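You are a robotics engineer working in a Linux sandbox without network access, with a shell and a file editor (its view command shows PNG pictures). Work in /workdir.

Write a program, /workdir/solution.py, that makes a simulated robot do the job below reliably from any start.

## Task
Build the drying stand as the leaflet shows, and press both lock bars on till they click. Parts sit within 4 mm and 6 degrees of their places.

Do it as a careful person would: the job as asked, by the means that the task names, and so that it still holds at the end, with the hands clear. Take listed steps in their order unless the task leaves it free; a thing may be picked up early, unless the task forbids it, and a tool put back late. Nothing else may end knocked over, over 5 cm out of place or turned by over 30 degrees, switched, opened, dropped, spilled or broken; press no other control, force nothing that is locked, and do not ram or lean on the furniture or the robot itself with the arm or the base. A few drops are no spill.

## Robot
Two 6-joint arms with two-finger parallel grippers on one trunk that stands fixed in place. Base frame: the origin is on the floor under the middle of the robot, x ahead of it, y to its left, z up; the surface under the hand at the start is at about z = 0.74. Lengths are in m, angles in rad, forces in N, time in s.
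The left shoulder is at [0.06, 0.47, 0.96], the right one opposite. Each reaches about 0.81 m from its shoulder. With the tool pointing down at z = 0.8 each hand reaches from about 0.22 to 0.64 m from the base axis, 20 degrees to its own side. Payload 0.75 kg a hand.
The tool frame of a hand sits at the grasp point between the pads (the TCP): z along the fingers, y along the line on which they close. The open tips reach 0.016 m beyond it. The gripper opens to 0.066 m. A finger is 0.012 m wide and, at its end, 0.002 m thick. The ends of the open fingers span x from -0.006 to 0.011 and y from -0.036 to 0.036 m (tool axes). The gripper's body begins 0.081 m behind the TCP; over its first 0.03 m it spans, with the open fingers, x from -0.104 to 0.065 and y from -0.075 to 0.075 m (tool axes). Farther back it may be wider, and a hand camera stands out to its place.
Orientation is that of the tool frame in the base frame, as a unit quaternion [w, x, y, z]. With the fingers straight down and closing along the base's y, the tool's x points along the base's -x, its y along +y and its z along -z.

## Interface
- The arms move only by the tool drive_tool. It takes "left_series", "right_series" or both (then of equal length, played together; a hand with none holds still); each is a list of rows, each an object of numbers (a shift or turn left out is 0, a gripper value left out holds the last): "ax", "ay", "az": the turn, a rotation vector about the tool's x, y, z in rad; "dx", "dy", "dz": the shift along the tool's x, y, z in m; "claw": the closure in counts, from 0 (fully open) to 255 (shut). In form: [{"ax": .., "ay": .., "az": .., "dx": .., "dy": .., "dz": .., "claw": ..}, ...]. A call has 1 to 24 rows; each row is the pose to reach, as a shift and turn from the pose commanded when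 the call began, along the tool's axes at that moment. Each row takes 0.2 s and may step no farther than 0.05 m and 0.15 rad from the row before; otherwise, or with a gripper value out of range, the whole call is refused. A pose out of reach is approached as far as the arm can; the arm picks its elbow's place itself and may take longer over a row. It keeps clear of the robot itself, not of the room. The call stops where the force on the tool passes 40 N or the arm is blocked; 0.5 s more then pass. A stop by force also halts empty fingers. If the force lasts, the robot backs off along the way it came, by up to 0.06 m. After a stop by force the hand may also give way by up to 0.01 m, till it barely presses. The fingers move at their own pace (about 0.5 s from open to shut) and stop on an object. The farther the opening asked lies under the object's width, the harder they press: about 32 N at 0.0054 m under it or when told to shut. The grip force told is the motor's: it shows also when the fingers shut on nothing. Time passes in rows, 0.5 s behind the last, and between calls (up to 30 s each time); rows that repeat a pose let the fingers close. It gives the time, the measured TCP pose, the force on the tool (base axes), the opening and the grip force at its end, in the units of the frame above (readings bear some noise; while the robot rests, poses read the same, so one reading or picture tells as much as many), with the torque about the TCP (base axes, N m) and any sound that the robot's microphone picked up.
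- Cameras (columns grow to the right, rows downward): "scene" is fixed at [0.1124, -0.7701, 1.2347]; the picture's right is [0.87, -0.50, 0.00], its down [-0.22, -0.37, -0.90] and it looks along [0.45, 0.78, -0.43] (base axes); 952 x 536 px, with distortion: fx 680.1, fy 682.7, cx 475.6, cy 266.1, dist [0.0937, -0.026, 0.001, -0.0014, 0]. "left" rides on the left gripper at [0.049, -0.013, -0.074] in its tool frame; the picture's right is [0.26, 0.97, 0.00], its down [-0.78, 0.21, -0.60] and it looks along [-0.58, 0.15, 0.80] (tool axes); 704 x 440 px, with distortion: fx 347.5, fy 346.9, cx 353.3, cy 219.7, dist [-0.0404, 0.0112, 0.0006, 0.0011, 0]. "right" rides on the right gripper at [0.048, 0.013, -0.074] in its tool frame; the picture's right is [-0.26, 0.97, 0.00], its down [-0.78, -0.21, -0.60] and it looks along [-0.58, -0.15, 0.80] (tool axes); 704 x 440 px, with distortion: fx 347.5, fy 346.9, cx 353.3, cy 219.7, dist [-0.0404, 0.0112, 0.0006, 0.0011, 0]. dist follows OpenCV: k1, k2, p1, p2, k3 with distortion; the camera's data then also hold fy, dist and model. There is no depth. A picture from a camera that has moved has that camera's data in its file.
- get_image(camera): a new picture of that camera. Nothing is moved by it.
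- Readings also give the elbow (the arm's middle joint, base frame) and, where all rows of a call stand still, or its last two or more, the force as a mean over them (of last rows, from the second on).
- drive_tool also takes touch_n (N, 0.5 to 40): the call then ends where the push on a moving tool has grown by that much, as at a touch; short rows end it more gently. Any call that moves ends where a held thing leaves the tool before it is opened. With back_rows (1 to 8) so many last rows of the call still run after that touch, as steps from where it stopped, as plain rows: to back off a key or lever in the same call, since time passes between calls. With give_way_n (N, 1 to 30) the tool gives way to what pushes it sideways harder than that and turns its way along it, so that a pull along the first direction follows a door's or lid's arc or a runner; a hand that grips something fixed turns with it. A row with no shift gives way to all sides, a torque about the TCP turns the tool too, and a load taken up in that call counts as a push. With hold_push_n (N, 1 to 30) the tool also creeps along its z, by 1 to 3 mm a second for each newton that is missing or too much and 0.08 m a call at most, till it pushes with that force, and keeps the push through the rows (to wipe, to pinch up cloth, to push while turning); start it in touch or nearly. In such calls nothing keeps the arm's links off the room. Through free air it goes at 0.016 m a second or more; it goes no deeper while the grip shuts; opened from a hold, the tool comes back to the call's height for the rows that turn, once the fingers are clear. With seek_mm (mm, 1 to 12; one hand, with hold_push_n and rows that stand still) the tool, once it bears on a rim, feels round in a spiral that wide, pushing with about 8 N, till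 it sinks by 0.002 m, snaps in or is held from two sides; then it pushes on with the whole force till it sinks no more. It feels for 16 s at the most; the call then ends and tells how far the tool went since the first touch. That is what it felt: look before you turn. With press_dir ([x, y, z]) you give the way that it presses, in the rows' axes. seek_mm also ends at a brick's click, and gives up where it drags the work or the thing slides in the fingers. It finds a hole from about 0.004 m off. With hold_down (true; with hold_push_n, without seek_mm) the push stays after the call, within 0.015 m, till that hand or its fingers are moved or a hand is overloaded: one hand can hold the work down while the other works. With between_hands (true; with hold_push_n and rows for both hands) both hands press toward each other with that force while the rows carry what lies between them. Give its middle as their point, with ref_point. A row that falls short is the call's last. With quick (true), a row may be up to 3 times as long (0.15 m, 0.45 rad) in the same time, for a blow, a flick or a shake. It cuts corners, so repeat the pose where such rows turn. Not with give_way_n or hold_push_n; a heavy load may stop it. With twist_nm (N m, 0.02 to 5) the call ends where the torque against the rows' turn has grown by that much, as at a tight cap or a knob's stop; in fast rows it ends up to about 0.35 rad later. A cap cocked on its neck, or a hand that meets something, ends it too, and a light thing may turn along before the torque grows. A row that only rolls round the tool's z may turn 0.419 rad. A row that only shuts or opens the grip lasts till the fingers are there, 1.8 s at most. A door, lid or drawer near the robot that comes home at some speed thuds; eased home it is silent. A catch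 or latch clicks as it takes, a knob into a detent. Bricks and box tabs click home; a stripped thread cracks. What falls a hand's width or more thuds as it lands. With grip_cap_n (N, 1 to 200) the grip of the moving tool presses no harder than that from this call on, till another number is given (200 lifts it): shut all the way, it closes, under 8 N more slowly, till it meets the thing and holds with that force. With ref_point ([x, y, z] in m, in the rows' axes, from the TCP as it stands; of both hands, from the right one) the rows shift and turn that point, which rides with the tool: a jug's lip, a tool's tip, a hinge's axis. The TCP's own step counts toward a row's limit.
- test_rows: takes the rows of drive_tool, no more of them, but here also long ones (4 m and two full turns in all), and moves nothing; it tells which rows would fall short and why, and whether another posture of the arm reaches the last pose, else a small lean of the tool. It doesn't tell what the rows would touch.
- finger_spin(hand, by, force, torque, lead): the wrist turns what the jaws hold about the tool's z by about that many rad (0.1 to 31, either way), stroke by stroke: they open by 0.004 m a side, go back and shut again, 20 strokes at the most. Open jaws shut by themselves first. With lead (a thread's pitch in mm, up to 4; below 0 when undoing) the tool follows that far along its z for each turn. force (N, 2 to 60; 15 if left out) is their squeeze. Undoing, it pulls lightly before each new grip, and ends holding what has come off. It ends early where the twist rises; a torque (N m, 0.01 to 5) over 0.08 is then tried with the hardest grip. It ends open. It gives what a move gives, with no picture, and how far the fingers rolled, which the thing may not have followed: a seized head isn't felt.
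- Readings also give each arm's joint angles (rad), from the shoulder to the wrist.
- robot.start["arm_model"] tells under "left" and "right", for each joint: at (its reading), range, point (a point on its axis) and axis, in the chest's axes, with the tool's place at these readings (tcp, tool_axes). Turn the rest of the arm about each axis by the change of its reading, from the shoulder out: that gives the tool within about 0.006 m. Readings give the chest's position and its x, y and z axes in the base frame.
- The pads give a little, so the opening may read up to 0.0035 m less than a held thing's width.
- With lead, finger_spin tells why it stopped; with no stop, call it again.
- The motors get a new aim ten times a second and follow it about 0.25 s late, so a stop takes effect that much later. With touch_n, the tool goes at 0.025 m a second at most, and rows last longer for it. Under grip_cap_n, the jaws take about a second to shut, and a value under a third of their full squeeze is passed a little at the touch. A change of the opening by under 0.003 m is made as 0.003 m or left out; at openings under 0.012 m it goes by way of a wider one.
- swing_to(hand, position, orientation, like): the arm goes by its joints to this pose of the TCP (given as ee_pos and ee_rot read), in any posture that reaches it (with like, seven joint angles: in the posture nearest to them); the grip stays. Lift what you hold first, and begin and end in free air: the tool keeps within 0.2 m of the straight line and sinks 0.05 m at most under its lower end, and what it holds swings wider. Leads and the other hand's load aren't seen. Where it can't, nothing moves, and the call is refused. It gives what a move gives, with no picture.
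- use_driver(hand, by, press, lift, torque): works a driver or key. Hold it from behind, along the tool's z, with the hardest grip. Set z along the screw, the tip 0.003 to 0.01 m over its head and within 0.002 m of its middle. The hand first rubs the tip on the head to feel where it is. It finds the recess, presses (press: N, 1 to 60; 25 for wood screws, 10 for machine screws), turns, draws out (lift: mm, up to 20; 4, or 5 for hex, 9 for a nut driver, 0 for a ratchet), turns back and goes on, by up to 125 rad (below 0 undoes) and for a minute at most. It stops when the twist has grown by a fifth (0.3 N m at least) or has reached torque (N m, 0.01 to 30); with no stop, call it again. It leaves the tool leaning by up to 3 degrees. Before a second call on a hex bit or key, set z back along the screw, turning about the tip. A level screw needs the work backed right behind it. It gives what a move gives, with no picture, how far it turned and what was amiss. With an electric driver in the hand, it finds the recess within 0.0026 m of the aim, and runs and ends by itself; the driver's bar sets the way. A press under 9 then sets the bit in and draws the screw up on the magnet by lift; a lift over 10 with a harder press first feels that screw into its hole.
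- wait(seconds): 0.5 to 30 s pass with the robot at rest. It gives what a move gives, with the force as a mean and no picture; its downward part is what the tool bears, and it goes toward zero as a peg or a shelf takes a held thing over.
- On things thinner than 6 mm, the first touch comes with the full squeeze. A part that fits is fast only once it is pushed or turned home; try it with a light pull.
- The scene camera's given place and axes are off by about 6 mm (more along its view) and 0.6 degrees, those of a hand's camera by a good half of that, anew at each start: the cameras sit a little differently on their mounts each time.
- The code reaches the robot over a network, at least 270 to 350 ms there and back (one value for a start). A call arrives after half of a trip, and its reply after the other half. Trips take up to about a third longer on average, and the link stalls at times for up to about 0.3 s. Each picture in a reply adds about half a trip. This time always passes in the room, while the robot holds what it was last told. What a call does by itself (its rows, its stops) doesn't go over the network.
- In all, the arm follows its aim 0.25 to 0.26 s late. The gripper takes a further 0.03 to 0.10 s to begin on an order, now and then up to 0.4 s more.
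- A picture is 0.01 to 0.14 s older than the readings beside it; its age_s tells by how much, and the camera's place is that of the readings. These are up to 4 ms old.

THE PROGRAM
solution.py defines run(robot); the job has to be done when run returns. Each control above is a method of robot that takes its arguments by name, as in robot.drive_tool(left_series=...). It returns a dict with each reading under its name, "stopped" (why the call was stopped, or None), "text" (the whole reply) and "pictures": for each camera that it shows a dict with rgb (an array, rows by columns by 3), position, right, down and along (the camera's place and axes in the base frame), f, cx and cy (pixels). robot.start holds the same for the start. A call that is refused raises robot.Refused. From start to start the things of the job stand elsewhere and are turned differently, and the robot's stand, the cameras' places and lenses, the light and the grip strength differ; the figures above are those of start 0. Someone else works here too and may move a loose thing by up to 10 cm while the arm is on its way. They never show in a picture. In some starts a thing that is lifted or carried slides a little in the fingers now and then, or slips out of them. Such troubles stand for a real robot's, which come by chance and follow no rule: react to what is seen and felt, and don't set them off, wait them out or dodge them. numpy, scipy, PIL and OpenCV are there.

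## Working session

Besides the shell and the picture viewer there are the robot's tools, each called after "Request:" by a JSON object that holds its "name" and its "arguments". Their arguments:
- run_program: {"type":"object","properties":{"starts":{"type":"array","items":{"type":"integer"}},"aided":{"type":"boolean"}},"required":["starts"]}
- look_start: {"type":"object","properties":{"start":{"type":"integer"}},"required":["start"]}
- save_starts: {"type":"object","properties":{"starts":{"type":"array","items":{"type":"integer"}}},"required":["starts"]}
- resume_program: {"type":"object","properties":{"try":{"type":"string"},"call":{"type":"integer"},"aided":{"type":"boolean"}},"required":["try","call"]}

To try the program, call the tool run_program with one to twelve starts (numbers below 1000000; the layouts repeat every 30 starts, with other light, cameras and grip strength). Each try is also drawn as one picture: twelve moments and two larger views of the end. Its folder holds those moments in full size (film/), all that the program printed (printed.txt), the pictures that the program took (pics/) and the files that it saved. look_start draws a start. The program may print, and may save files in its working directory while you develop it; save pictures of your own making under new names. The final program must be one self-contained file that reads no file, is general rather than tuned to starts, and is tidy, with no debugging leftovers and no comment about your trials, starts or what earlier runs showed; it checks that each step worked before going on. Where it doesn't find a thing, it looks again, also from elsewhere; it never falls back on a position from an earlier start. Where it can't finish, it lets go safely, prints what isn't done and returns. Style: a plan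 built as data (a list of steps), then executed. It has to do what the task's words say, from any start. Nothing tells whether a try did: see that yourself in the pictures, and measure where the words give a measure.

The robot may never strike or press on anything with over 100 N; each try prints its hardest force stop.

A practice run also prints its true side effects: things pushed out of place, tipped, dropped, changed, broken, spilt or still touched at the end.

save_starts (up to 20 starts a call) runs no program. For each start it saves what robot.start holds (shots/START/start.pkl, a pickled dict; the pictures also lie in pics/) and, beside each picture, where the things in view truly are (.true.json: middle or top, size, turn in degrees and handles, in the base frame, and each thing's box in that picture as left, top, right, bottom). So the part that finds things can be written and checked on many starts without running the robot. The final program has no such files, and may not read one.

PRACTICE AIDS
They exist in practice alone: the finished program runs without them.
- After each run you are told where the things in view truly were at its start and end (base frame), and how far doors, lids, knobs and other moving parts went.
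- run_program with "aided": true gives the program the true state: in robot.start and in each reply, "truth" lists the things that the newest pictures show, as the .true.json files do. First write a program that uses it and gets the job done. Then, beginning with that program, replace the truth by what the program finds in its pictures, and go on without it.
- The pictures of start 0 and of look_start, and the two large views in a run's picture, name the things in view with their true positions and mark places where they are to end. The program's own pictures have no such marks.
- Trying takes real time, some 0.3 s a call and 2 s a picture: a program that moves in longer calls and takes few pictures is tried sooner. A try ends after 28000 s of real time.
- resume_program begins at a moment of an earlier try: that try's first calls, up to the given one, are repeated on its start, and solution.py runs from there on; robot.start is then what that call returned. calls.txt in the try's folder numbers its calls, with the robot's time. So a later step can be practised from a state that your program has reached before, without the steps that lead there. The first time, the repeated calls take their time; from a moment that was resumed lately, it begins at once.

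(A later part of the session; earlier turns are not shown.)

```bash
cd /workdir/dev; ls; wc -l src/*
```

```text
all.txt
build.sh
c1.py
c2.py
c3.py
d1.py
d2.py
data
drv0.py
dry.py
dryall.sh
e1.py
ed.py
f1.py
f2.py
f3.py
f4.py
fg.py
fg2.py
g1.py
kin0.py
leaf.png
lib.py
m0.png
m1.png
m2.png
m3.png
m4.png
mont.py
o1.txt
o2.txt
p1.py
plot.py
rec.py
rep.sh
src
t.py
top.py
v.png
v.py
v0.py
v1.py
z0.png
  128 src/a_geom.py
  259 src/b_shapes.py
   92 src/c_filter.py
  208 src/d_vision.py
  160 src/e_kin.py
  256 src/f_world.py
   92 src/g_space.py
  110 src/h_rig.py
  261 src/i_plan.py
  259 src/j_hands.py
  104 src/k_job.py
 1929 total
```

```bash
cd /workdir/dev; cat src/a_geom.py src/b_shapes.py src/c_filter.py
```

```text
"""Builds the drying stand: tray, two uprights, four rails, two lock bars.

The poses of the parts, the cameras and the arms' reading errors are kept in
one Kalman filter that is fed by matching the parts' outlines to pictures.
The job is a list of steps (PLAN, at the end); each step is looked at before
it is done and checked afterwards.
"""
import collections
import itertools

import cv2
import numpy as np
from scipy.spatial import ConvexHull
from scipy.spatial.transform import Rotation

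cv2.setNumThreads(1)

MM = 0.001
DEG = np.pi / 180
TABLE_Z = 0.74
UP = np.array([0.0, 0.0, 1.0])
IDENTITY = np.eye(4)


# --------------------------------------------------------------------------
# Poses (4 x 4 matrices, or stacks of them) and twists (shift, turn)
# --------------------------------------------------------------------------

def shift(x=0.0, y=0.0, z=0.0):
    pose = np.zeros(np.broadcast(x, y, z).shape + (4, 4)) + IDENTITY
    pose[..., 0, 3], pose[..., 1, 3], pose[..., 2, 3] = x, y, z
    return pose


def turn(axis, angle):
    i, j = {"x": (1, 2), "y": (2, 0), "z": (0, 1)}[axis]
    pose = np.zeros(np.shape(angle) + (4, 4)) + IDENTITY
    pose[..., i, i] = pose[..., j, j] = np.cos(angle)
    pose[..., j, i] = np.sin(angle)
    pose[..., i, j] = -pose[..., j, i]
    return pose


def invert(pose):
    inverse = pose.copy()
    inverse[..., :3, :3] = pose[..., :3, :3].swapaxes(-1, -2)
    inverse[..., :3, 3:] = -inverse[..., :3, :3] @ pose[..., :3, 3:]
    return inverse


def products(*factors):
    """All products of one pose from each factor, as one stack of poses."""
    poses = IDENTITY[None]
    for factor in factors:
        poses = (poses[:, None] @ np.reshape(factor, (-1, 4, 4))).reshape(-1, 4, 4)
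    return poses


def degrees(*values):
    return np.radians(np.hstack(values))


def from_twist(twist):
    pose = shift(*twist[:3])
    pose[:3, :3] = cv2.Rodrigues(np.array(twist[3:], float))[0]
    return pose


def to_twist(pose):
    return np.r_[pose[:3, 3], cv2.Rodrigues(pose[:3, :3].copy())[0].ravel()]


def apply(pose, points):
    if pose.ndim > 2:
        rows = pose[..., :3, :].reshape(-1, 4)
        return (rows[:, :3] @ points.T + rows[:, 3:]).reshape(*pose.shape[:-2], 3, len(points)).swapaxes(-1, -2)
    return np.asarray(points, float) @ pose[:3, :3].T + pose[:3, 3]


def adjoint(pose):
    """Maps a twist in the pose's own axes to one about the world's origin."""
    out = np.zeros((6, 6))
    out[:3, :3] = out[3:, 3:] = pose[:3, :3]
    out[:3, 3:] = np.cross(pose[:3, 3], pose[:3, :3].T).T
    return out


def between(start, end, share):
    return start @ from_twist(share * to_twist(invert(start) @ end))


def apart(one, other):
    """Distance and angle between two poses."""
    twist = to_twist(invert(one) @ other)
    return np.linalg.norm(twist[:3]), np.linalg.norm(twist[3:])


def heading(pose, axis=0):
    return np.arctan2(pose[1, axis], pose[0, axis])


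def wrap(angle):
    return (angle + np.pi) % (2 * np.pi) - np.pi


def unit(vectors):
    return vectors / (np.linalg.norm(vectors, axis=-1, keepdims=True) + 1e-12)


def dot(one, other):
    return (one * other).sum(-1)


def step(value):
    return 0.5 + 0.5 * np.tanh(0.5 * value)


def spread(shifts, turns):
    """Covariance of a twist from its deviations in mm and degrees."""
    return np.diag(np.r_[np.ones(3) * shifts * MM, np.ones(3) * turns * DEG] ** 2)


def own_axes(pose, covariance):
    """A twist's covariance, given along the world's axes, along the pose's."""
    both = np.kron(np.eye(2), pose[:3, :3])
    return both.T @ covariance @ both


# --------------------------------------------------------------------------
# The parts' shapes
# --------------------------------------------------------------------------

BOARD = np.array([390, 560, 6]) * MM
BASE = np.array([240, 132, 24]) * MM
TRAY = np.array([160, 110, 14]) * MM
HANDLE = np.array([40, 10, 28]) * MM
BAR = np.array([16, 130, 14]) * MM
SLOT_X = 100 * MM
SLOT_DEPTH = 18 * MM
RECESS_DEPTH = 5 * MM
UPRIGHT_THICK = 12 * MM
STEM_WIDTH = 44 * MM
UPRIGHT_TOP = 158 * MM
PEG_HEIGHT = 7 * MM
NOTCH_Z = 144 * MM
NOTCH_Y = np.array([-48, -16, 16, 48]) * MM
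RAIL_RADIUS = 5 * MM
KNOB_RADIUS = 8 * MM
SAMPLE_STEP = 1.5 * MM
PROBE_STEP = 12 * MM


def rectangle(length, width, radius=0.0):
    """Counter-clockwise outline, with rounded corners if a radius is given."""
    points = []
    for quarter, signs in enumerate([(1, 1), (-1, 1), (-1, -1), (1, -1)]):
        centre = np.multiply(signs, [length / 2 - radius, width / 2 - radius])
        for angle in (quarter + np.linspace(0, 1, 4 if radius else 1)) * np.pi / 2:
            points.append(centre + radius * np.array([np.cos(angle), np.sin(angle)]))
    return np.array(points)


def lift(outline, height):
    return np.c_[outline, np.full(len(outline), height)]


def along(start, end, spacing=SAMPLE_STEP):
    count = max(1, round(np.linalg.norm(end - start) / spacing))
    return start + np.outer((np.arange(count) + 0.5) / count, end - start)


def thinning_rank(count):
    """Numbers in [0, 1) such that those below any bound lie evenly spread."""
    return np.arange(count) * 0.6180339887 % 1


class Shape:
    """Edge samples, rods and convex solids of a rigid thing, in its own axes.

    An edge sample holds its point, its tangent, the normals of the two faces
    that meet there and a vector across each of these faces.
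    """

    def __init__(self, colour=None, margin=0.0):
        self.colour = colour
        self.margin = margin
        self.edges = np.zeros((0, 6, 3))
        self.is_rim = np.zeros(0, bool)
        self.rods, self.solids = [], []
        self.planes = np.zeros((0, 12, 4))
        self.vertices = np.zeros((0, 3))
        self.probes = np.zeros((0, 3))
        self.middle, self.half, self.radius = np.zeros(3), np.zeros(3), 0.0

    def edge(self, start, end, normals, across, rim=False):
        rest = [unit(end - start), *normals, *across]
        samples = np.array([[point, *rest] for point in along(start, end)])
        self.edges = np.concatenate([self.edges, samples])
        self.is_rim = np.r_[self.is_rim, np.full(len(samples), rim)]

    def solid(self, points):
        self.solids.append(points)
        hull = ConvexHull(points)
        planes = hull.equations.round(6)
        self.planes = np.concatenate([self.planes, [np.resize(np.unique(planes, axis=0), (12, 4))]])
        self.vertices = np.concatenate([self.vertices, points])
        self.middle = (self.vertices.min(0) + self.vertices.max(0)) / 2
        self.half = self.vertices.max(0) - self.middle
        self.radius = np.linalg.norm(self.vertices - self.middle, axis=1).max()
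        probes = [self.probes, points]
        for face, neighbours in enumerate(hull.neighbors):
            for corner, other in enumerate(neighbours):
                if face < other and (planes[face] != planes[other]).any():
                    start, end = points[np.delete(hull.simplices[face], corner)]
                    count = int(min(np.linalg.norm(end - start) / PROBE_STEP, 12))
                    probes.append(np.linspace(start, end, count + 2)[1:-1])
        self.probes = np.concatenate(probes)
        return self

    def box(self, xs, ys, zs, frame=IDENTITY):
        """A solid between bounds given in mm."""
        return self.solid(apply(frame, np.array(list(itertools.product(xs, ys, zs))) * MM))

    def distance(self, points):
        """A lower bound of the points' distances to the solids; negative within."""
        return (self.planes[..., :3] @ points.T + self.planes[..., 3:]).max(1).min(0)

    def beside(self, points, distance):
        """Which points lie within a distance of the box around the shape."""
        within = np.abs(points - self.middle) < self.half + distance
        return within[..., 0] & within[..., 1] & within[..., 2]

    def slab(self, outline, low, high, frame=IDENTITY):
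        return self.solid(apply(frame, np.r_[lift(outline, low), lift(outline, high)]))

    def prism(self, outline, low, high, frame=IDENTITY):
        axis = frame[:3, 2]
        rise = axis * (high - low)
        ring = apply(frame, lift(outline, low))
        for before, start, end in zip(np.roll(ring, 1, 0), ring, np.roll(ring, -1, 0)):
            out, out_before = unit(np.cross([end - start, start - before], axis))
            across = -out * min(30 * MM, np.ptp(ring @ out))
            self.edge(start, end, (-axis, out), (across, rise))
            self.edge(start + rise, end + rise, (axis, out), (across, -rise))
            if out @ out_before < 0.75:
                self.edge(start, start + rise, (out_before, out), (before - start, end - start))
        return self

    def block(self, size, radius=0.0, low=0.0):
        self.prism(rectangle(*size[:2], radius), low, size[2])
        return self.slab(rectangle(*size[:2], radius)[[0, 3, 4, 7, 8, 11, 12, 15] if radius else ...], low, size[2])

    def pocket(self, outline, height, depth):
        ring = lift(outline, height)
        for start, end in zip(ring, np.roll(ring, -1, 0)):
            out = unit(np.cross(end - start, UP))
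            self.edge(start, end, (UP, -out), (out * 10 * MM, -UP * depth), rim=True)

    def rod(self, start, end, radius):
        """A cylinder along x."""
        self.rods.append((start, end, radius))
        angles = np.arange(8) * np.pi / 4
        return self.slab(radius * np.c_[np.cos(angles), np.sin(angles)], start, end, turn("y", np.pi / 2))

    def outline(self, eye):
        """The edges that face an eye, as columns: point, tangent, vector across
        the face within, across the face beyond, difference of their normals,
        whether the shape ends there, and a rank for thinning."""
        point, tangent, normal_a, normal_b, across_a, across_b = self.edges.transpose(1, 0, 2)
        sees_a, sees_b = dot(normal_a, eye - point) > 0, dot(normal_b, eye - point) > 0
        both = (sees_a & sees_b)[:, None]
        columns = [point, tangent, np.where(sees_a[:, None], across_a, across_b), across_b * both,
                   np.where(self.is_rim[:, None], normal_a, (normal_a - normal_b) * both),
                   ~both[:, 0] & ~self.is_rim, thinning_rank(len(point))]
        parts = [[column[sees_a | sees_b] for column in columns]]
        axis = np.array([1.0, 0.0, 0.0])
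        radial = eye * [0, 1, 1]
        toward, side = unit(radial), unit(np.cross(axis, radial))
        for start, end, radius in self.rods:
            near = min(radius / (np.linalg.norm(radial) + 1e-9), 0.9)
            lines = []
            for sign in (1, -1):
                out = radius * (near * toward + sign * np.sqrt(1 - near ** 2) * side)
                lines.append((along(axis * start, axis * end) + out, axis, -2 * out))
            if start * end > 0:
                tip = max(start, end, key=abs)
                bulge = -toward if (eye[0] - tip) * tip > 0 else toward
                for angle in np.linspace(-0.9, 0.9, 9):
                    out = np.cos(angle) * bulge + np.sin(angle) * side
                    rim = axis * tip + (radius - 1.0 * MM) * out
                    lines.append((rim[None], np.cross(axis, out), -axis * np.sign(tip) * (end - start)))
            for points, direction, across in lines:
                zero = np.zeros_like(points)
                parts.append([points, zero + direction, zero + across, zero, zero,
                              np.ones(len(points), bool), thinning_rank(len(points))])
        return [np.concatenate(column) for column in zip(*parts)]


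def base_shape():
    shape = Shape("wood").block(BASE, 8 * MM)
    for side in (1, -1):
        shape.pocket(rectangle(13 * MM, 45 * MM) + [side * SLOT_X, 0], BASE[2], SLOT_DEPTH)
    return shape


def tray_shape():
    shape = Shape("teal").block(TRAY, 8 * MM)
    return shape.slab(rectangle(*HANDLE[:2]), 0, HANDLE[2])


def upright_shape():
    half = [(22, 0), (22, 106), (65, 130), (65, 158)]
    for notch in (48, 16):
        half += [(notch + 8, 158), (notch + 5.5, 155), (notch + 5.5, 144),
                 (notch - 5.5, 144), (notch - 5.5, 155), (notch - 8, 158)]
    frame = turn("y", np.pi / 2) @ turn("z", np.pi / 2)
    faces = (-UPRIGHT_THICK / 2, UPRIGHT_THICK / 2, frame)

    def mirrored(points):
        return np.r_[points, np.multiply(points, [-1, 1])[::-1]] * MM

    shape = Shape("white").prism(mirrored(half), *faces)
    shape.slab(mirrored(half[:2]), *faces).slab(mirrored(half[1:3] + [(65, 144)]), *faces)
    for middle, width in [(0, 21), (32, 21), (-32, 21), (59.25, 11.5), (-59.25, 11.5)]:
        shape.slab((rectangle(width, 14) + [middle, 150]) * MM, *faces)
    return shape


def rail_shape():
    shape = Shape("wood").rod(-110 * MM, 110 * MM, RAIL_RADIUS)
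    return shape.rod(110 * MM, 122 * MM, KNOB_RADIUS).rod(-122 * MM, -110 * MM, KNOB_RADIUS)


def board_shape():
    faces = (rectangle(*BOARD[:2]), -BOARD[2], 0.0)
    return Shape("grey").prism(*faces).slab(*faces)


def cradles_shape():
    """The two rows of blocks on the board that the rails come in."""
    return Shape().box((-94, -82), (143, 273), (0, 12)).box((42, 54), (143, 273), (0, 12))


def finger_shape(side):
    """One finger in the tool's axes, as it stands with the gripper shut."""
    flip = np.array([1, side, 1]) * MM
    tip_front, tip_back, tip_outer = np.array([(7.5, 0.8, 16), (-2.5, 0.8, 16), (7.5, 1.1, 16)]) * flip
    back, outer = np.array([(-20, 5.07, -40), (19.3, 24.5, -40)]) * flip
    shape = Shape("dark", margin=1.5 * MM)
    pad, ahead, wide = np.array([0.0, -side, 0.0]), np.array([1.0, 0.0, 0.0]), 10 * MM
    shape.edge(tip_front, tip_back, (pad, UP), (-UP * wide, -pad * wide))
    shape.edge(tip_back, 0.3 * tip_back + 0.7 * back, (pad, -ahead), (ahead * wide, -pad * wide))
    shape.edge(tip_outer, 0.4 * tip_outer + 0.6 * outer, (ahead, UP), (pad * wide, -ahead * wide))
    shape.solid(np.array([(7.5, 0.8, 16), (-2.5, 0.8, 16), (7.5, 2, 16), (-2.5, 2, 16),
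                          (20, 2, -43), (-21, 5, -43), (20, 25, -43), (-21, 25, -43)]) * flip)
    knuckle = [(20, -43), (28, -49), (32, -56), (31, -63), (20, -82), (-20, -82), (-21, -43)]
    return shape.solid(np.array([(x, y, z) for x, z in knuckle for y in (3, 25)]) * flip)


def hand_shape(mount):
    """The gripper's body, with its camera and the bracket on its back, in the tool's axes."""
    shape = Shape(margin=4 * MM).box((-35, 40), (-62, 62), (-105, -79)).box((-35, 35), (-35, 35), (-225, -105))
    shape.box((-13, 13), (-13, 13), (-20, 0), mount)
    return shape.box((-22, 55), (-22, 22), (-30, 1), shift(-82.5 * MM, 0, -104.5 * MM) @ turn("y", 25 * DEG))


def link_shapes():
    return [Shape(margin=8 * MM).box(xs, (-35, 35), (-30, 320)) for xs in [(-70, 30), (-28, 28)]]


def trunk_shape():
    shape = Shape(margin=5 * MM).box((-300, 185), (-600, 600), (0, 835))
    return shape.box((0, 125), (405, 535), (835, 1000)).box((0, 125), (-535, -405), (835, 1000))


def surroundings_shape():
    """The table, and the room left to the leaflet behind the board and to what lies beside it."""
    shape = Shape().box((-300, 700), (-900, 900), (-200, -6))
    shape.box((-150, 400), (360, 900), (-6, 62)).box((-150, 400), (-900, -420), (-6, 60))
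    leaflet = [(222, -6), (380, 275), (700, 275), (700, -6)]
    return shape.solid(np.array([(x, y, z) for x, z in leaflet for y in (-400, 400)]) * MM)


SHAPES = {"base": base_shape(), "tray": tray_shape(), "upright": upright_shape(), "rail": rail_shape(),
          "bar": Shape("teal").block(BAR), "board": board_shape()}


# --------------------------------------------------------------------------
# The filter: a tree of frames with uncertain poses
# --------------------------------------------------------------------------

class Belief:
    """Mean and covariance of all frames' deviations from their nominal poses."""

    def __init__(self):
        self.mean = np.zeros(0)
        self.cov = np.zeros((0, 0))

    @property
    def state(self):
        return self.mean.copy(), self.cov.copy()

    @state.setter
    def state(self, state):
        self.mean, self.cov = state[0].copy(), state[1].copy()

    def extend(self, covariance):
        count = len(covariance)
        block = slice(len(self.mean), len(self.mean) + count)
        self.mean = np.pad(self.mean, (0, count))
        self.cov = np.pad(self.cov, (0, count))
        self.cov[block, block] = covariance
        return block

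    def substitute(self, block, rows):
        """Makes a block's errors the given linear function of all errors."""
        change = np.eye(len(self.mean))
        change[block] = rows
        self.cov = change @ self.cov @ change.T

    def measure(self, rows, misses, variances):
        gain = self.cov @ rows.T @ np.linalg.inv(rows @ self.cov @ rows.T + np.diag(variances))
        self.mean = self.mean + gain @ misses
        self.cov = self.cov - gain @ rows @ self.cov
        self.cov = (self.cov + self.cov.T) / 2


class Frame:
    """A frame in its parent (or the world): nominal pose times an estimated twist."""

    def __init__(self, belief, nominal, covariance=np.zeros((0, 0)), parent=None, shape=None):
        self.belief = belief
        self.nominal = nominal
        self.parent = parent
        self.shape = shape
        self.block = belief.extend(covariance)
        self.basis = np.eye(6, len(covariance))

    @property
    def local(self):
        return self.nominal @ from_twist(self.basis @ self.belief.mean[self.block])

    @property
    def pose(self):
        return self.parent.pose @ self.local if self.parent else self.local

    def jacobian(self):
        """The frame's twist about the world's origin for each entry of the belief."""
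        rows = self.parent.jacobian() if self.parent else np.zeros((6, len(self.belief.mean)))
        rows[:, self.block] += adjoint(self.pose) @ self.basis
        return rows

    def rows(self, other=None):
        """The same along its own axes, against another frame."""
        return adjoint(invert(self.pose)) @ (self.jacobian() - (other.jacobian() if other else 0))

    def doubt(self, other=None):
        rows = self.rows(other)
        return rows @ self.belief.cov @ rows.T

    def attach(self, parent):
        """Rides with another parent from now on."""
        pose = self.pose
        self.belief.substitute(self.block, self.rows(parent))
        self.parent = parent
        self.put(pose)

    def put(self, pose, covariance=None):
        """Sets the pose; with a covariance, all that was known of it is forgotten."""
        self.nominal = invert(self.parent.pose) @ pose if self.parent else pose
        self.belief.mean[self.block] = 0
        if covariance is not None:
            self.belief.substitute(self.block, 0)
            self.loosen(covariance)

    def loosen(self, covariance):
        self.belief.cov[self.block, self.block] += covariance
```

```bash
cd /workdir/dev; cat src/d_vision.py src/e_kin.py
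```

```text
# --------------------------------------------------------------------------
# Pictures, and matching outlines to them
# --------------------------------------------------------------------------

COLOUR_AXES = np.array([[0.4, 0.4, 0.2], [1.2, -1.2, 0.0], [0.5, 0.5, -1.0]], np.float32)
BOARD_TINT = np.array([0.86, 1.0, 1.11])


class Picture:
    """A picture with its lens, its camera's frame and how well each pixel fits each colour."""

    def __init__(self, data, camera):
        self.camera = camera
        self.focal = np.array([data["f"], data.get("fy", data["f"])])
        self.centre = np.array([data["cx"], data["cy"]])
        self.dist = np.array(data.get("dist", np.zeros(5)), float)
        self.rgb = cv2.GaussianBlur(np.asarray(data["rgb"], np.float32), (0, 0), 0.7)
        self.size = np.array(self.rgb.shape[1::-1])
        self.colours = {}

    def classify(self, grey):
        """Colour maps, balanced by the colour that the board has in this picture."""
        balanced = self.rgb * (80 * BOARD_TINT / grey).astype(np.float32)
        red, green, blue = cv2.split(balanced)
        high, low = np.maximum(np.maximum(red, green), blue), np.minimum(np.minimum(red, green), blue)
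        teal = step(((green - red) / (green + 15) - np.interp(green, [90, 170], [0.27, 0.14]).astype(np.float32)) / 0.025)
        warmth = (red - blue) / (high + 15)
        self.colours = {
            "teal": teal,
            "wood": step((warmth - 0.22) / 0.04) * step(((red - green) / (red + 15) - 0.06) / 0.02),
            "white": step((low - 105) / 8) * step((0.14 - (high - low) / (high + 1)) / 0.02),
            "grey": step((-0.06 - warmth) / 0.025) * (1 - teal) * step((high - 45) / 5) * step((140 - high) / 8),
            "dark": step((52 - high) / 5) * step((16 - high + low) / 3),
        }

    def project(self, points, pose=None):
        """Pixels of world points, and their depths."""
        seen = apply(invert(self.camera.pose if pose is None else pose), points)
        depth = seen[..., 2]
        x, y = np.moveaxis(seen[..., :2] / np.maximum(depth, 1e-3)[..., None], -1, 0)
        k1, k2, p1, p2, k3 = self.dist
        square = np.minimum(x * x + y * y, 2.0)
        radial = 1 + square * (k1 + square * (k2 + square * k3))
        bent = np.stack([x * radial + 2 * p1 * x * y + p2 * (square + 2 * x * x),
                         y * radial + p1 * (square + 2 * y * y) + 2 * p2 * x * y], -1)
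        return bent * self.focal + self.centre, depth

    def slopes(self, points):
        """Pixels of world points, and how they change as the points shift."""
        pixels, depth = self.project(points[:, None] + np.r_[np.zeros((1, 3)), np.eye(3) * 1e-5])
        return pixels[:, 0], (pixels[:, 1:] - pixels[:, :1]).transpose(0, 2, 1) / 1e-5, depth[:, 0]

    def holds(self, pixels, border=4):
        return ((pixels > border) & (pixels < self.size - 1 - border)).all(-1)


def sample(image, pixels):
    """Interpolated values at a two-dimensional array of pixels; zero outside."""
    return cv2.remap(image, np.clip(pixels, -9, 9999).astype(np.float32), None, cv2.INTER_LINEAR)


def hidden(points, eye, things):
    """Which points have a solid between them and the eye."""
    blocked = np.zeros(len(points), bool)
    for thing in things:
        shape, into = thing.shape, invert(thing.pose)
        starts, end = apply(into, points), apply(into, eye)
        passes = np.linalg.norm(np.cross(unit(starts - end), shape.middle - end), axis=1)
        near = ~blocked & (passes < shape.radius + shape.margin)
        if not near.any():
            continue
        normals, offsets = shape.planes[..., :3], shape.planes[..., 3] - shape.margin + 0.3 * MM
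        first = np.tensordot(starts[near], normals, (1, 2)) + offsets
        rate = normals @ end + offsets - first
        share = -first / np.where(np.abs(rate) < 1e-9, 1e-9, rate)
        enter = np.where(rate <= -1e-9, share, 0).max(-1)
        leave = np.where(rate > -1e-9, share, 1).min(-1)
        blocked[near] = (np.maximum(enter, 0) < np.minimum(leave, 1)).any(-1)
    return blocked


class Sighting:
    """The edges of one thing that one picture should show."""

    def __init__(self, picture, thing, solids, border=4, spacing=4.0):
        self.picture, self.thing = picture, thing
        pose, eye = thing.pose, picture.camera.pose[:3, 3]
        point, tangent, within, beyond, shade, ends, rank = thing.shape.outline(apply(invert(pose), eye))
        pixels, slopes, depth = picture.slopes(apply(pose, point))
        slopes = slopes @ pose[:3, :3]
        run = np.einsum("nij,nj->ni", slopes, tangent)
        across = np.einsum("ni,nij->nj", unit(run[:, ::-1] * [1, -1]), slopes)
        width_in, width_out = np.abs(dot(across, within)), np.abs(dot(across, beyond))
        keep = (depth > 10 * MM) & picture.holds(pixels, border)
        keep &= rank * spacing < np.linalg.norm(run, axis=1) * SAMPLE_STEP
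        keep &= np.maximum(width_in, width_out) > 3.0
        others = [solid for solid in solids if solid is not thing] + ([] if thing.shape.margin else [thing])
        keep[keep] = ~hidden(apply(pose, point[keep]), eye, others)
        # A face seen edge-on merges with its neighbour's edge.
        sliver = np.where(beyond.any(1), np.minimum(width_in, width_out), np.inf) <= 3.0
        swap = (sliver & (width_out > width_in))[:, None]
        self.points, self.tangents = point[keep], tangent[keep]
        self.within = np.where(swap, beyond, within)[keep]
        self.ends = (ends | sliver)[keep]
        self.brighter = np.where(sliver, 0, shade @ pose[2, :3])[keep]
        self.trust = np.where(sliver, 1 / (1 + 0.3 * np.minimum(width_in, width_out) ** 2), 1)[keep]
        self.found = np.zeros(len(self.points))

    def __len__(self):
        return len(self.points)

    def lay_out(self):
        """Pixels, outward normals and pixel motion for a twist in the thing's axes."""
        pose = self.thing.pose
        pixels, slopes, _ = self.picture.slopes(apply(pose, self.points))
        slopes = slopes @ pose[:3, :3]
        normals = unit(np.einsum("nij,nj->ni", slopes, self.tangents)[:, ::-1] * [1, -1])
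        normals *= -np.sign(np.einsum("ni,nij,nj->n", normals, slopes, self.within))[:, None]
        return pixels, normals, np.concatenate([slopes, np.cross(self.points[:, None], slopes)], -1)

    def match(self, width):
        """Looks across each edge sample, about a width of pixels far, for the edge.
        Gives the information matrix and vector for the thing's twist."""
        pixels, normals, motion = self.lay_out()
        reach = int(np.ceil(2.5 * width)) + 3
        offsets = np.arange(-reach, reach + 1.0)
        line = pixels[:, None] + offsets[None, :, None] * normals[:, None]
        side = (normals[:, ::-1] * [1.3, -1.3])[:, None]
        rgb = sum(sample(self.picture.rgb, line + k * side) for k in (-1, 0, 1)) / 3
        colour = sample(self.picture.colours[self.thing.shape.colour], line)
        change = (rgb[:, 2:] - rgb[:, :-2]) @ COLOUR_AXES.T
        strength = np.linalg.norm(change, axis=-1)
        before, middle, after = strength[:, :-2], strength[:, 1:-1], strength[:, 2:]
        peak = (middle >= before) & (middle > after) & self.picture.holds(line[:, 2:-2], 2)
        place = offsets[2:-2] + np.clip(0.5 * (after - before) / (2 * middle - before - after + 1e-6), -0.5, 0.5)
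        contrast = middle / (rgb[:, 2:-2].mean(-1) + 30)
        inside, outside = colour[:, :-4], colour[:, 4:]
        darkens = change[:, 1:-1, 0] * self.brighter[:, None] < 0.25 * middle
        fits = np.where(self.ends[:, None], (0.15 + 0.85 * inside) * (1 - 0.7 * outside),
                        (0.15 + 0.85 * np.maximum(inside, outside)) * np.where(darkens, 1, 0.1))
        quality = peak * fits * contrast ** 3 / (contrast ** 3 + 0.1 ** 3)
        score = quality * np.exp(-0.5 * (place / width) ** 2)
        rows = np.arange(len(self))
        best = (score * np.sqrt(contrast)).argmax(1)
        miss, score = place[rows, best], score[rows, best]
        self.found = score / (score + 0.12)
        weight = self.found * self.trust * np.minimum(contrast[rows, best] / 0.2, 1) / max(width, 1.2) ** 2
        # The last column lets a bright or dark outline swell as a whole.
        slope = np.c_[np.einsum("ni,nij->nj", normals, motion), np.where(self.ends, 1, np.sign(self.brighter.round(1)))]
        matrix, vector = slope.T @ (slope * weight[:, None]), slope.T @ (weight * miss)
        swell = matrix[:6, 6] / (matrix[6, 6] + 1 / 0.35 ** 2)
        matrix, vector = matrix[:6, :6] - np.outer(swell, matrix[6, :6]), vector[:6] - swell * vector[6]
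        # Errors that all samples share do not average out.
        damping = 1 / (1 + weight.sum() / 60)
        return matrix * damping, vector * damping


def search(belief, sightings, rows, rng):
    """Moves the belief, along what the given rows leave open, to where the
    colours within and beyond the outlines agree best with the pictures."""
    covariance = rows @ belief.cov @ rows.T + 1e-12 * np.eye(len(rows))
    modes = belief.cov @ rows.T @ np.linalg.inv(np.linalg.cholesky(covariance)).T
    layers = []
    for sighting in sightings:
        pixels, normals, motion = (array[sighting.ends] for array in sighting.lay_out())
        if len(pixels) > 5:
            pick = slice(None, None, 1 + len(pixels) // 90)
            moves = motion[pick] @ sighting.thing.rows(sighting.picture.camera) @ modes
            layers.append((sighting.picture.colours[sighting.thing.shape.colour], pixels[pick], normals[pick], moves))
    if not layers:
        return
    moves = np.concatenate([layer[3].reshape(-1, len(rows)) for layer in layers])
    best, scatter = np.zeros(len(rows)), np.eye(len(rows)) * 1.5
    for count in [1500] + [400] * 7:
        width = np.sqrt(dot(moves @ scatter, moves).mean())
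        if width < 2.0:
            break
        tries = rng.multivariate_normal(best, scatter, count, method="cholesky")
        tries[0] = best
        score = -0.5 * dot(tries, tries)
        for colour, pixels, normals, motion in layers:
            moved = pixels + np.tensordot(tries, motion, (1, 2))
            for gap in (2.0, np.clip(0.5 * width, 3.0, 9.0)):
                within, beyond = sample(colour, moved - gap * normals), sample(colour, moved + gap * normals)
                score += 0.5 * (within * (1.2 - beyond) - 0.2 * beyond).sum(1)
        elite = tries[np.argsort(-score)[:25]]
        best, scatter = elite[0], np.cov(elite.T) * 1.2 + 1e-9 * np.eye(len(rows))
    seen = np.linalg.inv(np.eye(len(rows)) + moves.T @ moves / len(moves) * 10)
    belief.mean = belief.mean + modes @ best
    belief.cov = belief.cov - modes @ (np.eye(len(rows)) - seen) @ modes.T


def refine(belief, prior, sightings, widths):
    """Iterated Kalman update from a prior (mean, covariance) by the edges."""
    mean, covariance = prior
    posterior = covariance
    for width in widths:
        matrix, vector = np.zeros_like(covariance), np.zeros_like(mean)
        for sighting in sightings:
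            part, pull = sighting.match(width)
            rows = sighting.thing.rows(sighting.picture.camera)
            matrix += rows.T @ part @ rows
            vector += rows.T @ pull
        posterior = np.linalg.solve(np.eye(len(mean)) + covariance @ matrix, covariance)
        belief.mean = mean + posterior @ (vector + matrix @ (belief.mean - mean))
    belief.cov = (posterior + posterior.T) / 2


# --------------------------------------------------------------------------
# The arms' geometry and reading errors
# --------------------------------------------------------------------------

UPPER_ARM, FOREARM, WRIST_TO_TCP = 0.30585, 0.3, 0.1997
ELBOW_CRANK = 0.19595
JOINT_LOW = np.array([-3.05, -1.81, 0.035, -3.05, -1.83, -2.96])
JOINT_HIGH = np.array([3.05, 1.22, 3.1, 3.05, 2.19, 2.96])
WIDEST_GAP = 66 * MM
TIP = shift(2.5 * MM, 0, 16 * MM)
DOWN = turn("y", np.pi)
WORK_MIDDLE = shift(0.4, 0, 0.9)


def camera_pose(position, right, along):
    pose = shift(*position)
    forward = unit(np.array(along, float))
    down = unit(np.cross(forward, right))
    pose[:3, :3] = np.c_[np.cross(down, forward), down, forward]
    return pose


class Chain:
    """Kinematics of one arm, elbow up and wrist bent forward; side is 1 on the right."""

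    def __init__(self, side):
        self.side = side
        self.shoulder = np.array([0.06, -0.47 * side, 0.96])

    def links(self, joints):
        """Poses of the upper arm, the forearm, the wrist and the tool."""
        waist, shoulder, elbow, roll, bend, spin = np.moveaxis(joints, -1, 0)
        upper = shift(*self.shoulder) @ turn("z", self.side * waist) @ turn("y", shoulder + ELBOW_CRANK)
        fore = upper @ shift(z=UPPER_ARM) @ turn("y", elbow - ELBOW_CRANK)
        wrist = fore @ shift(z=FOREARM) @ turn("z", self.side * roll) @ turn("y", bend)
        return upper, fore, wrist, wrist @ shift(z=WRIST_TO_TCP) @ turn("z", self.side * spin)

    def tool(self, joints):
        return self.links(joints)[3]

    def axes(self, joints):
        upper, fore, wrist, tool = (link[:3] for link in self.links(joints))
        points = np.array([upper[:, 3]] * 2 + [fore[:, 3]] + [wrist[:, 3]] * 3 + [tool[:, 3]])
        return points, np.array([self.side * UP, upper[:, 1], upper[:, 1],
                                 self.side * fore[:, 2], wrist[:, 1], self.side * tool[:, 2]])

    def jacobian(self, joints):
        """Motion of the TCP along the world's axes for each joint."""
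        points, axes = self.axes(joints)
        return np.r_[np.cross(axes, points[6] - points[:6]).T, axes.T]

    def load(self, joints):
        """Torques of the arm's own weight."""
        points, axes = self.axes(joints)
        torques = np.zeros(6)
        for mass, link, share in [(1.6, 2, 0.65), (1.5, 3, 0.65), (1.4, 6, 0.4)]:
            centre = points[link - 1] + share * (points[link] - points[link - 1])
            torques[:link] += dot(np.cross(centre - points[:link], -9.81 * mass * UP), axes[:link])
        return torques

    def solve(self, poses):
        """Joint angles for tool poses, and their strain: infinite where out of reach."""
        x, y, z = np.moveaxis(poses[..., :3, 3] - WRIST_TO_TCP * poses[..., :3, 2] - self.shoulder, -1, 0)
        span, slope = np.sqrt(x * x + y * y + z * z), np.arctan2(np.hypot(x, y), z)
        inner, outer = (np.arccos(np.clip((near ** 2 + span ** 2 - far ** 2) / (2 * near * span), -1, 1))
                        for near, far in [(UPPER_ARM, FOREARM), (FOREARM, UPPER_ARM)])
        rest = turn("y", -slope - outer) @ turn("z", -np.arctan2(y, x)) @ poses
        bend = np.arccos(np.clip(rest[..., 2, 2], -1, 1))
        joints = np.stack([self.side * np.arctan2(y, x), slope - inner - ELBOW_CRANK, inner + outer + ELBOW_CRANK,
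                           self.side * np.arctan2(rest[..., 1, 2], rest[..., 0, 2]), bend,
                           self.side * np.arctan2(rest[..., 2, 1], -rest[..., 2, 0])], -1)
        room = np.minimum(joints - JOINT_LOW, JOINT_HIGH - joints).min(-1)
        strain = (np.interp(span, [0.52, 0.565, 0.592, 0.6], [0, 0.5, 3, 9]) + np.interp(bend, [0.15, 0.35, 0.7], [3, 0.5, 0])
                  + np.interp(room, [0.05, 0.3], [3, 0]))
        return joints, np.where((span < 0.6) & (bend > 0.15) & (room > 0.05), strain, np.inf)


class Linkage(Frame):
    """The tool's frame in the arm's root; its unknowns are the joints' reading errors."""

    def __init__(self, belief, chain, root):
        super().__init__(belief, invert(root.nominal), np.eye(6) * 0.03 ** 2, root)
        self.chain = chain
        self.joints = np.zeros(6)
        self.cached = None, None

    @property
    def errors(self):
        return self.belief.mean[self.block]

    @property
    def local(self):
        joints = self.joints + self.errors
        if self.cached[0] != joints.tobytes():
            self.cached = joints.tobytes(), self.nominal @ self.chain.tool(joints)
        return self.cached[1]

    def read(self, joints):
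        self.joints = joints
        into_tool = np.kron(np.eye(2), self.local[:3, :3].T)
        self.basis = into_tool @ self.chain.jacobian(joints + self.errors)


class ArmModel:
    """Where an arm's links, fingers and camera truly are, given its readings."""

    WOBBLE = spread(0.7, 0.15)

    def __init__(self, belief, name):
        side = 1 if name == "right" else -1
        self.name, self.belief, self.chain = name, belief, Chain(side)
        self.root = Frame(belief, WORK_MIDDLE, spread(20, 1.7))
        self.linkage = Linkage(belief, self.chain, self.root)
        mount = camera_pose([0.0483, side * 0.013, -0.0738], [-side * 0.2564, 0.9666, 0], [-0.5762, -side * 0.153, 0.8028])
        self.flange = Frame(belief, IDENTITY, spread(1.0, 0.3), self.linkage)
        self.hand = Frame(belief, IDENTITY, self.WOBBLE, self.flange, hand_shape(mount))
        self.camera = Frame(belief, mount, spread(np.array([2.5, 2.5, 3.5]), 0.3), self.hand)
        self.fingers = [Frame(belief, IDENTITY, parent=self.hand, shape=finger_shape(sign)) for sign in (1, -1)]
        self.links = [Frame(belief, IDENTITY, parent=self.root, shape=shape) for shape in link_shapes()]
        self.bodies = [*self.links, self.hand, *self.fingers]
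        self.gap = WIDEST_GAP
        # Over the table, the errors of root and joints nearly cancel at the fingertips.
        self.linkage.read(self.chain.solve(shift(0.4, -0.15 * side, 0.87) @ DOWN)[0])
        belief.measure(self.hand.rows()[:3], np.zeros(3), np.full(3, (6 * MM) ** 2))

    @property
    def joints(self):
        return self.linkage.joints

    def set_joints(self, joints):
        """Takes a reading; what the error model leaves out fades with the way travelled."""
        kept = np.exp(-np.linalg.norm(joints - self.joints) / 1.0)
        block = self.hand.block
        self.belief.mean[block] *= kept
        self.belief.cov[block] *= kept
        self.belief.cov[:, block] *= kept
        self.hand.loosen((1 - kept ** 2) * self.WOBBLE)
        self.linkage.read(joints)
        for link, pose in zip(self.links, self.chain.links(joints + self.linkage.errors)):
            link.nominal = self.linkage.nominal @ pose

    def set_gap(self, gap):
        self.gap = gap
        for finger, sign in zip(self.fingers, (1, -1)):
            finger.nominal = shift(y=sign * gap / 2)

    def solve(self, poses):
        """The readings at which the hand truly has these poses, and their strain."""
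        tools = poses @ invert(self.flange.local @ self.hand.local)
        joints, strain = self.chain.solve(self.root.nominal @ invert(self.root.pose) @ tools)
        return joints - self.linkage.errors, strain

    def poses(self, joints, gap):
        """True poses of the arm's bodies at these readings."""
        root = self.root.pose @ self.linkage.nominal
        upper, fore, _, tool = (root @ link for link in self.chain.links(joints + self.linkage.errors))
        hand = tool @ (self.flange.local @ self.hand.local)
        return [upper, fore, hand, hand @ shift(y=gap / 2), hand @ shift(y=-gap / 2)]
```

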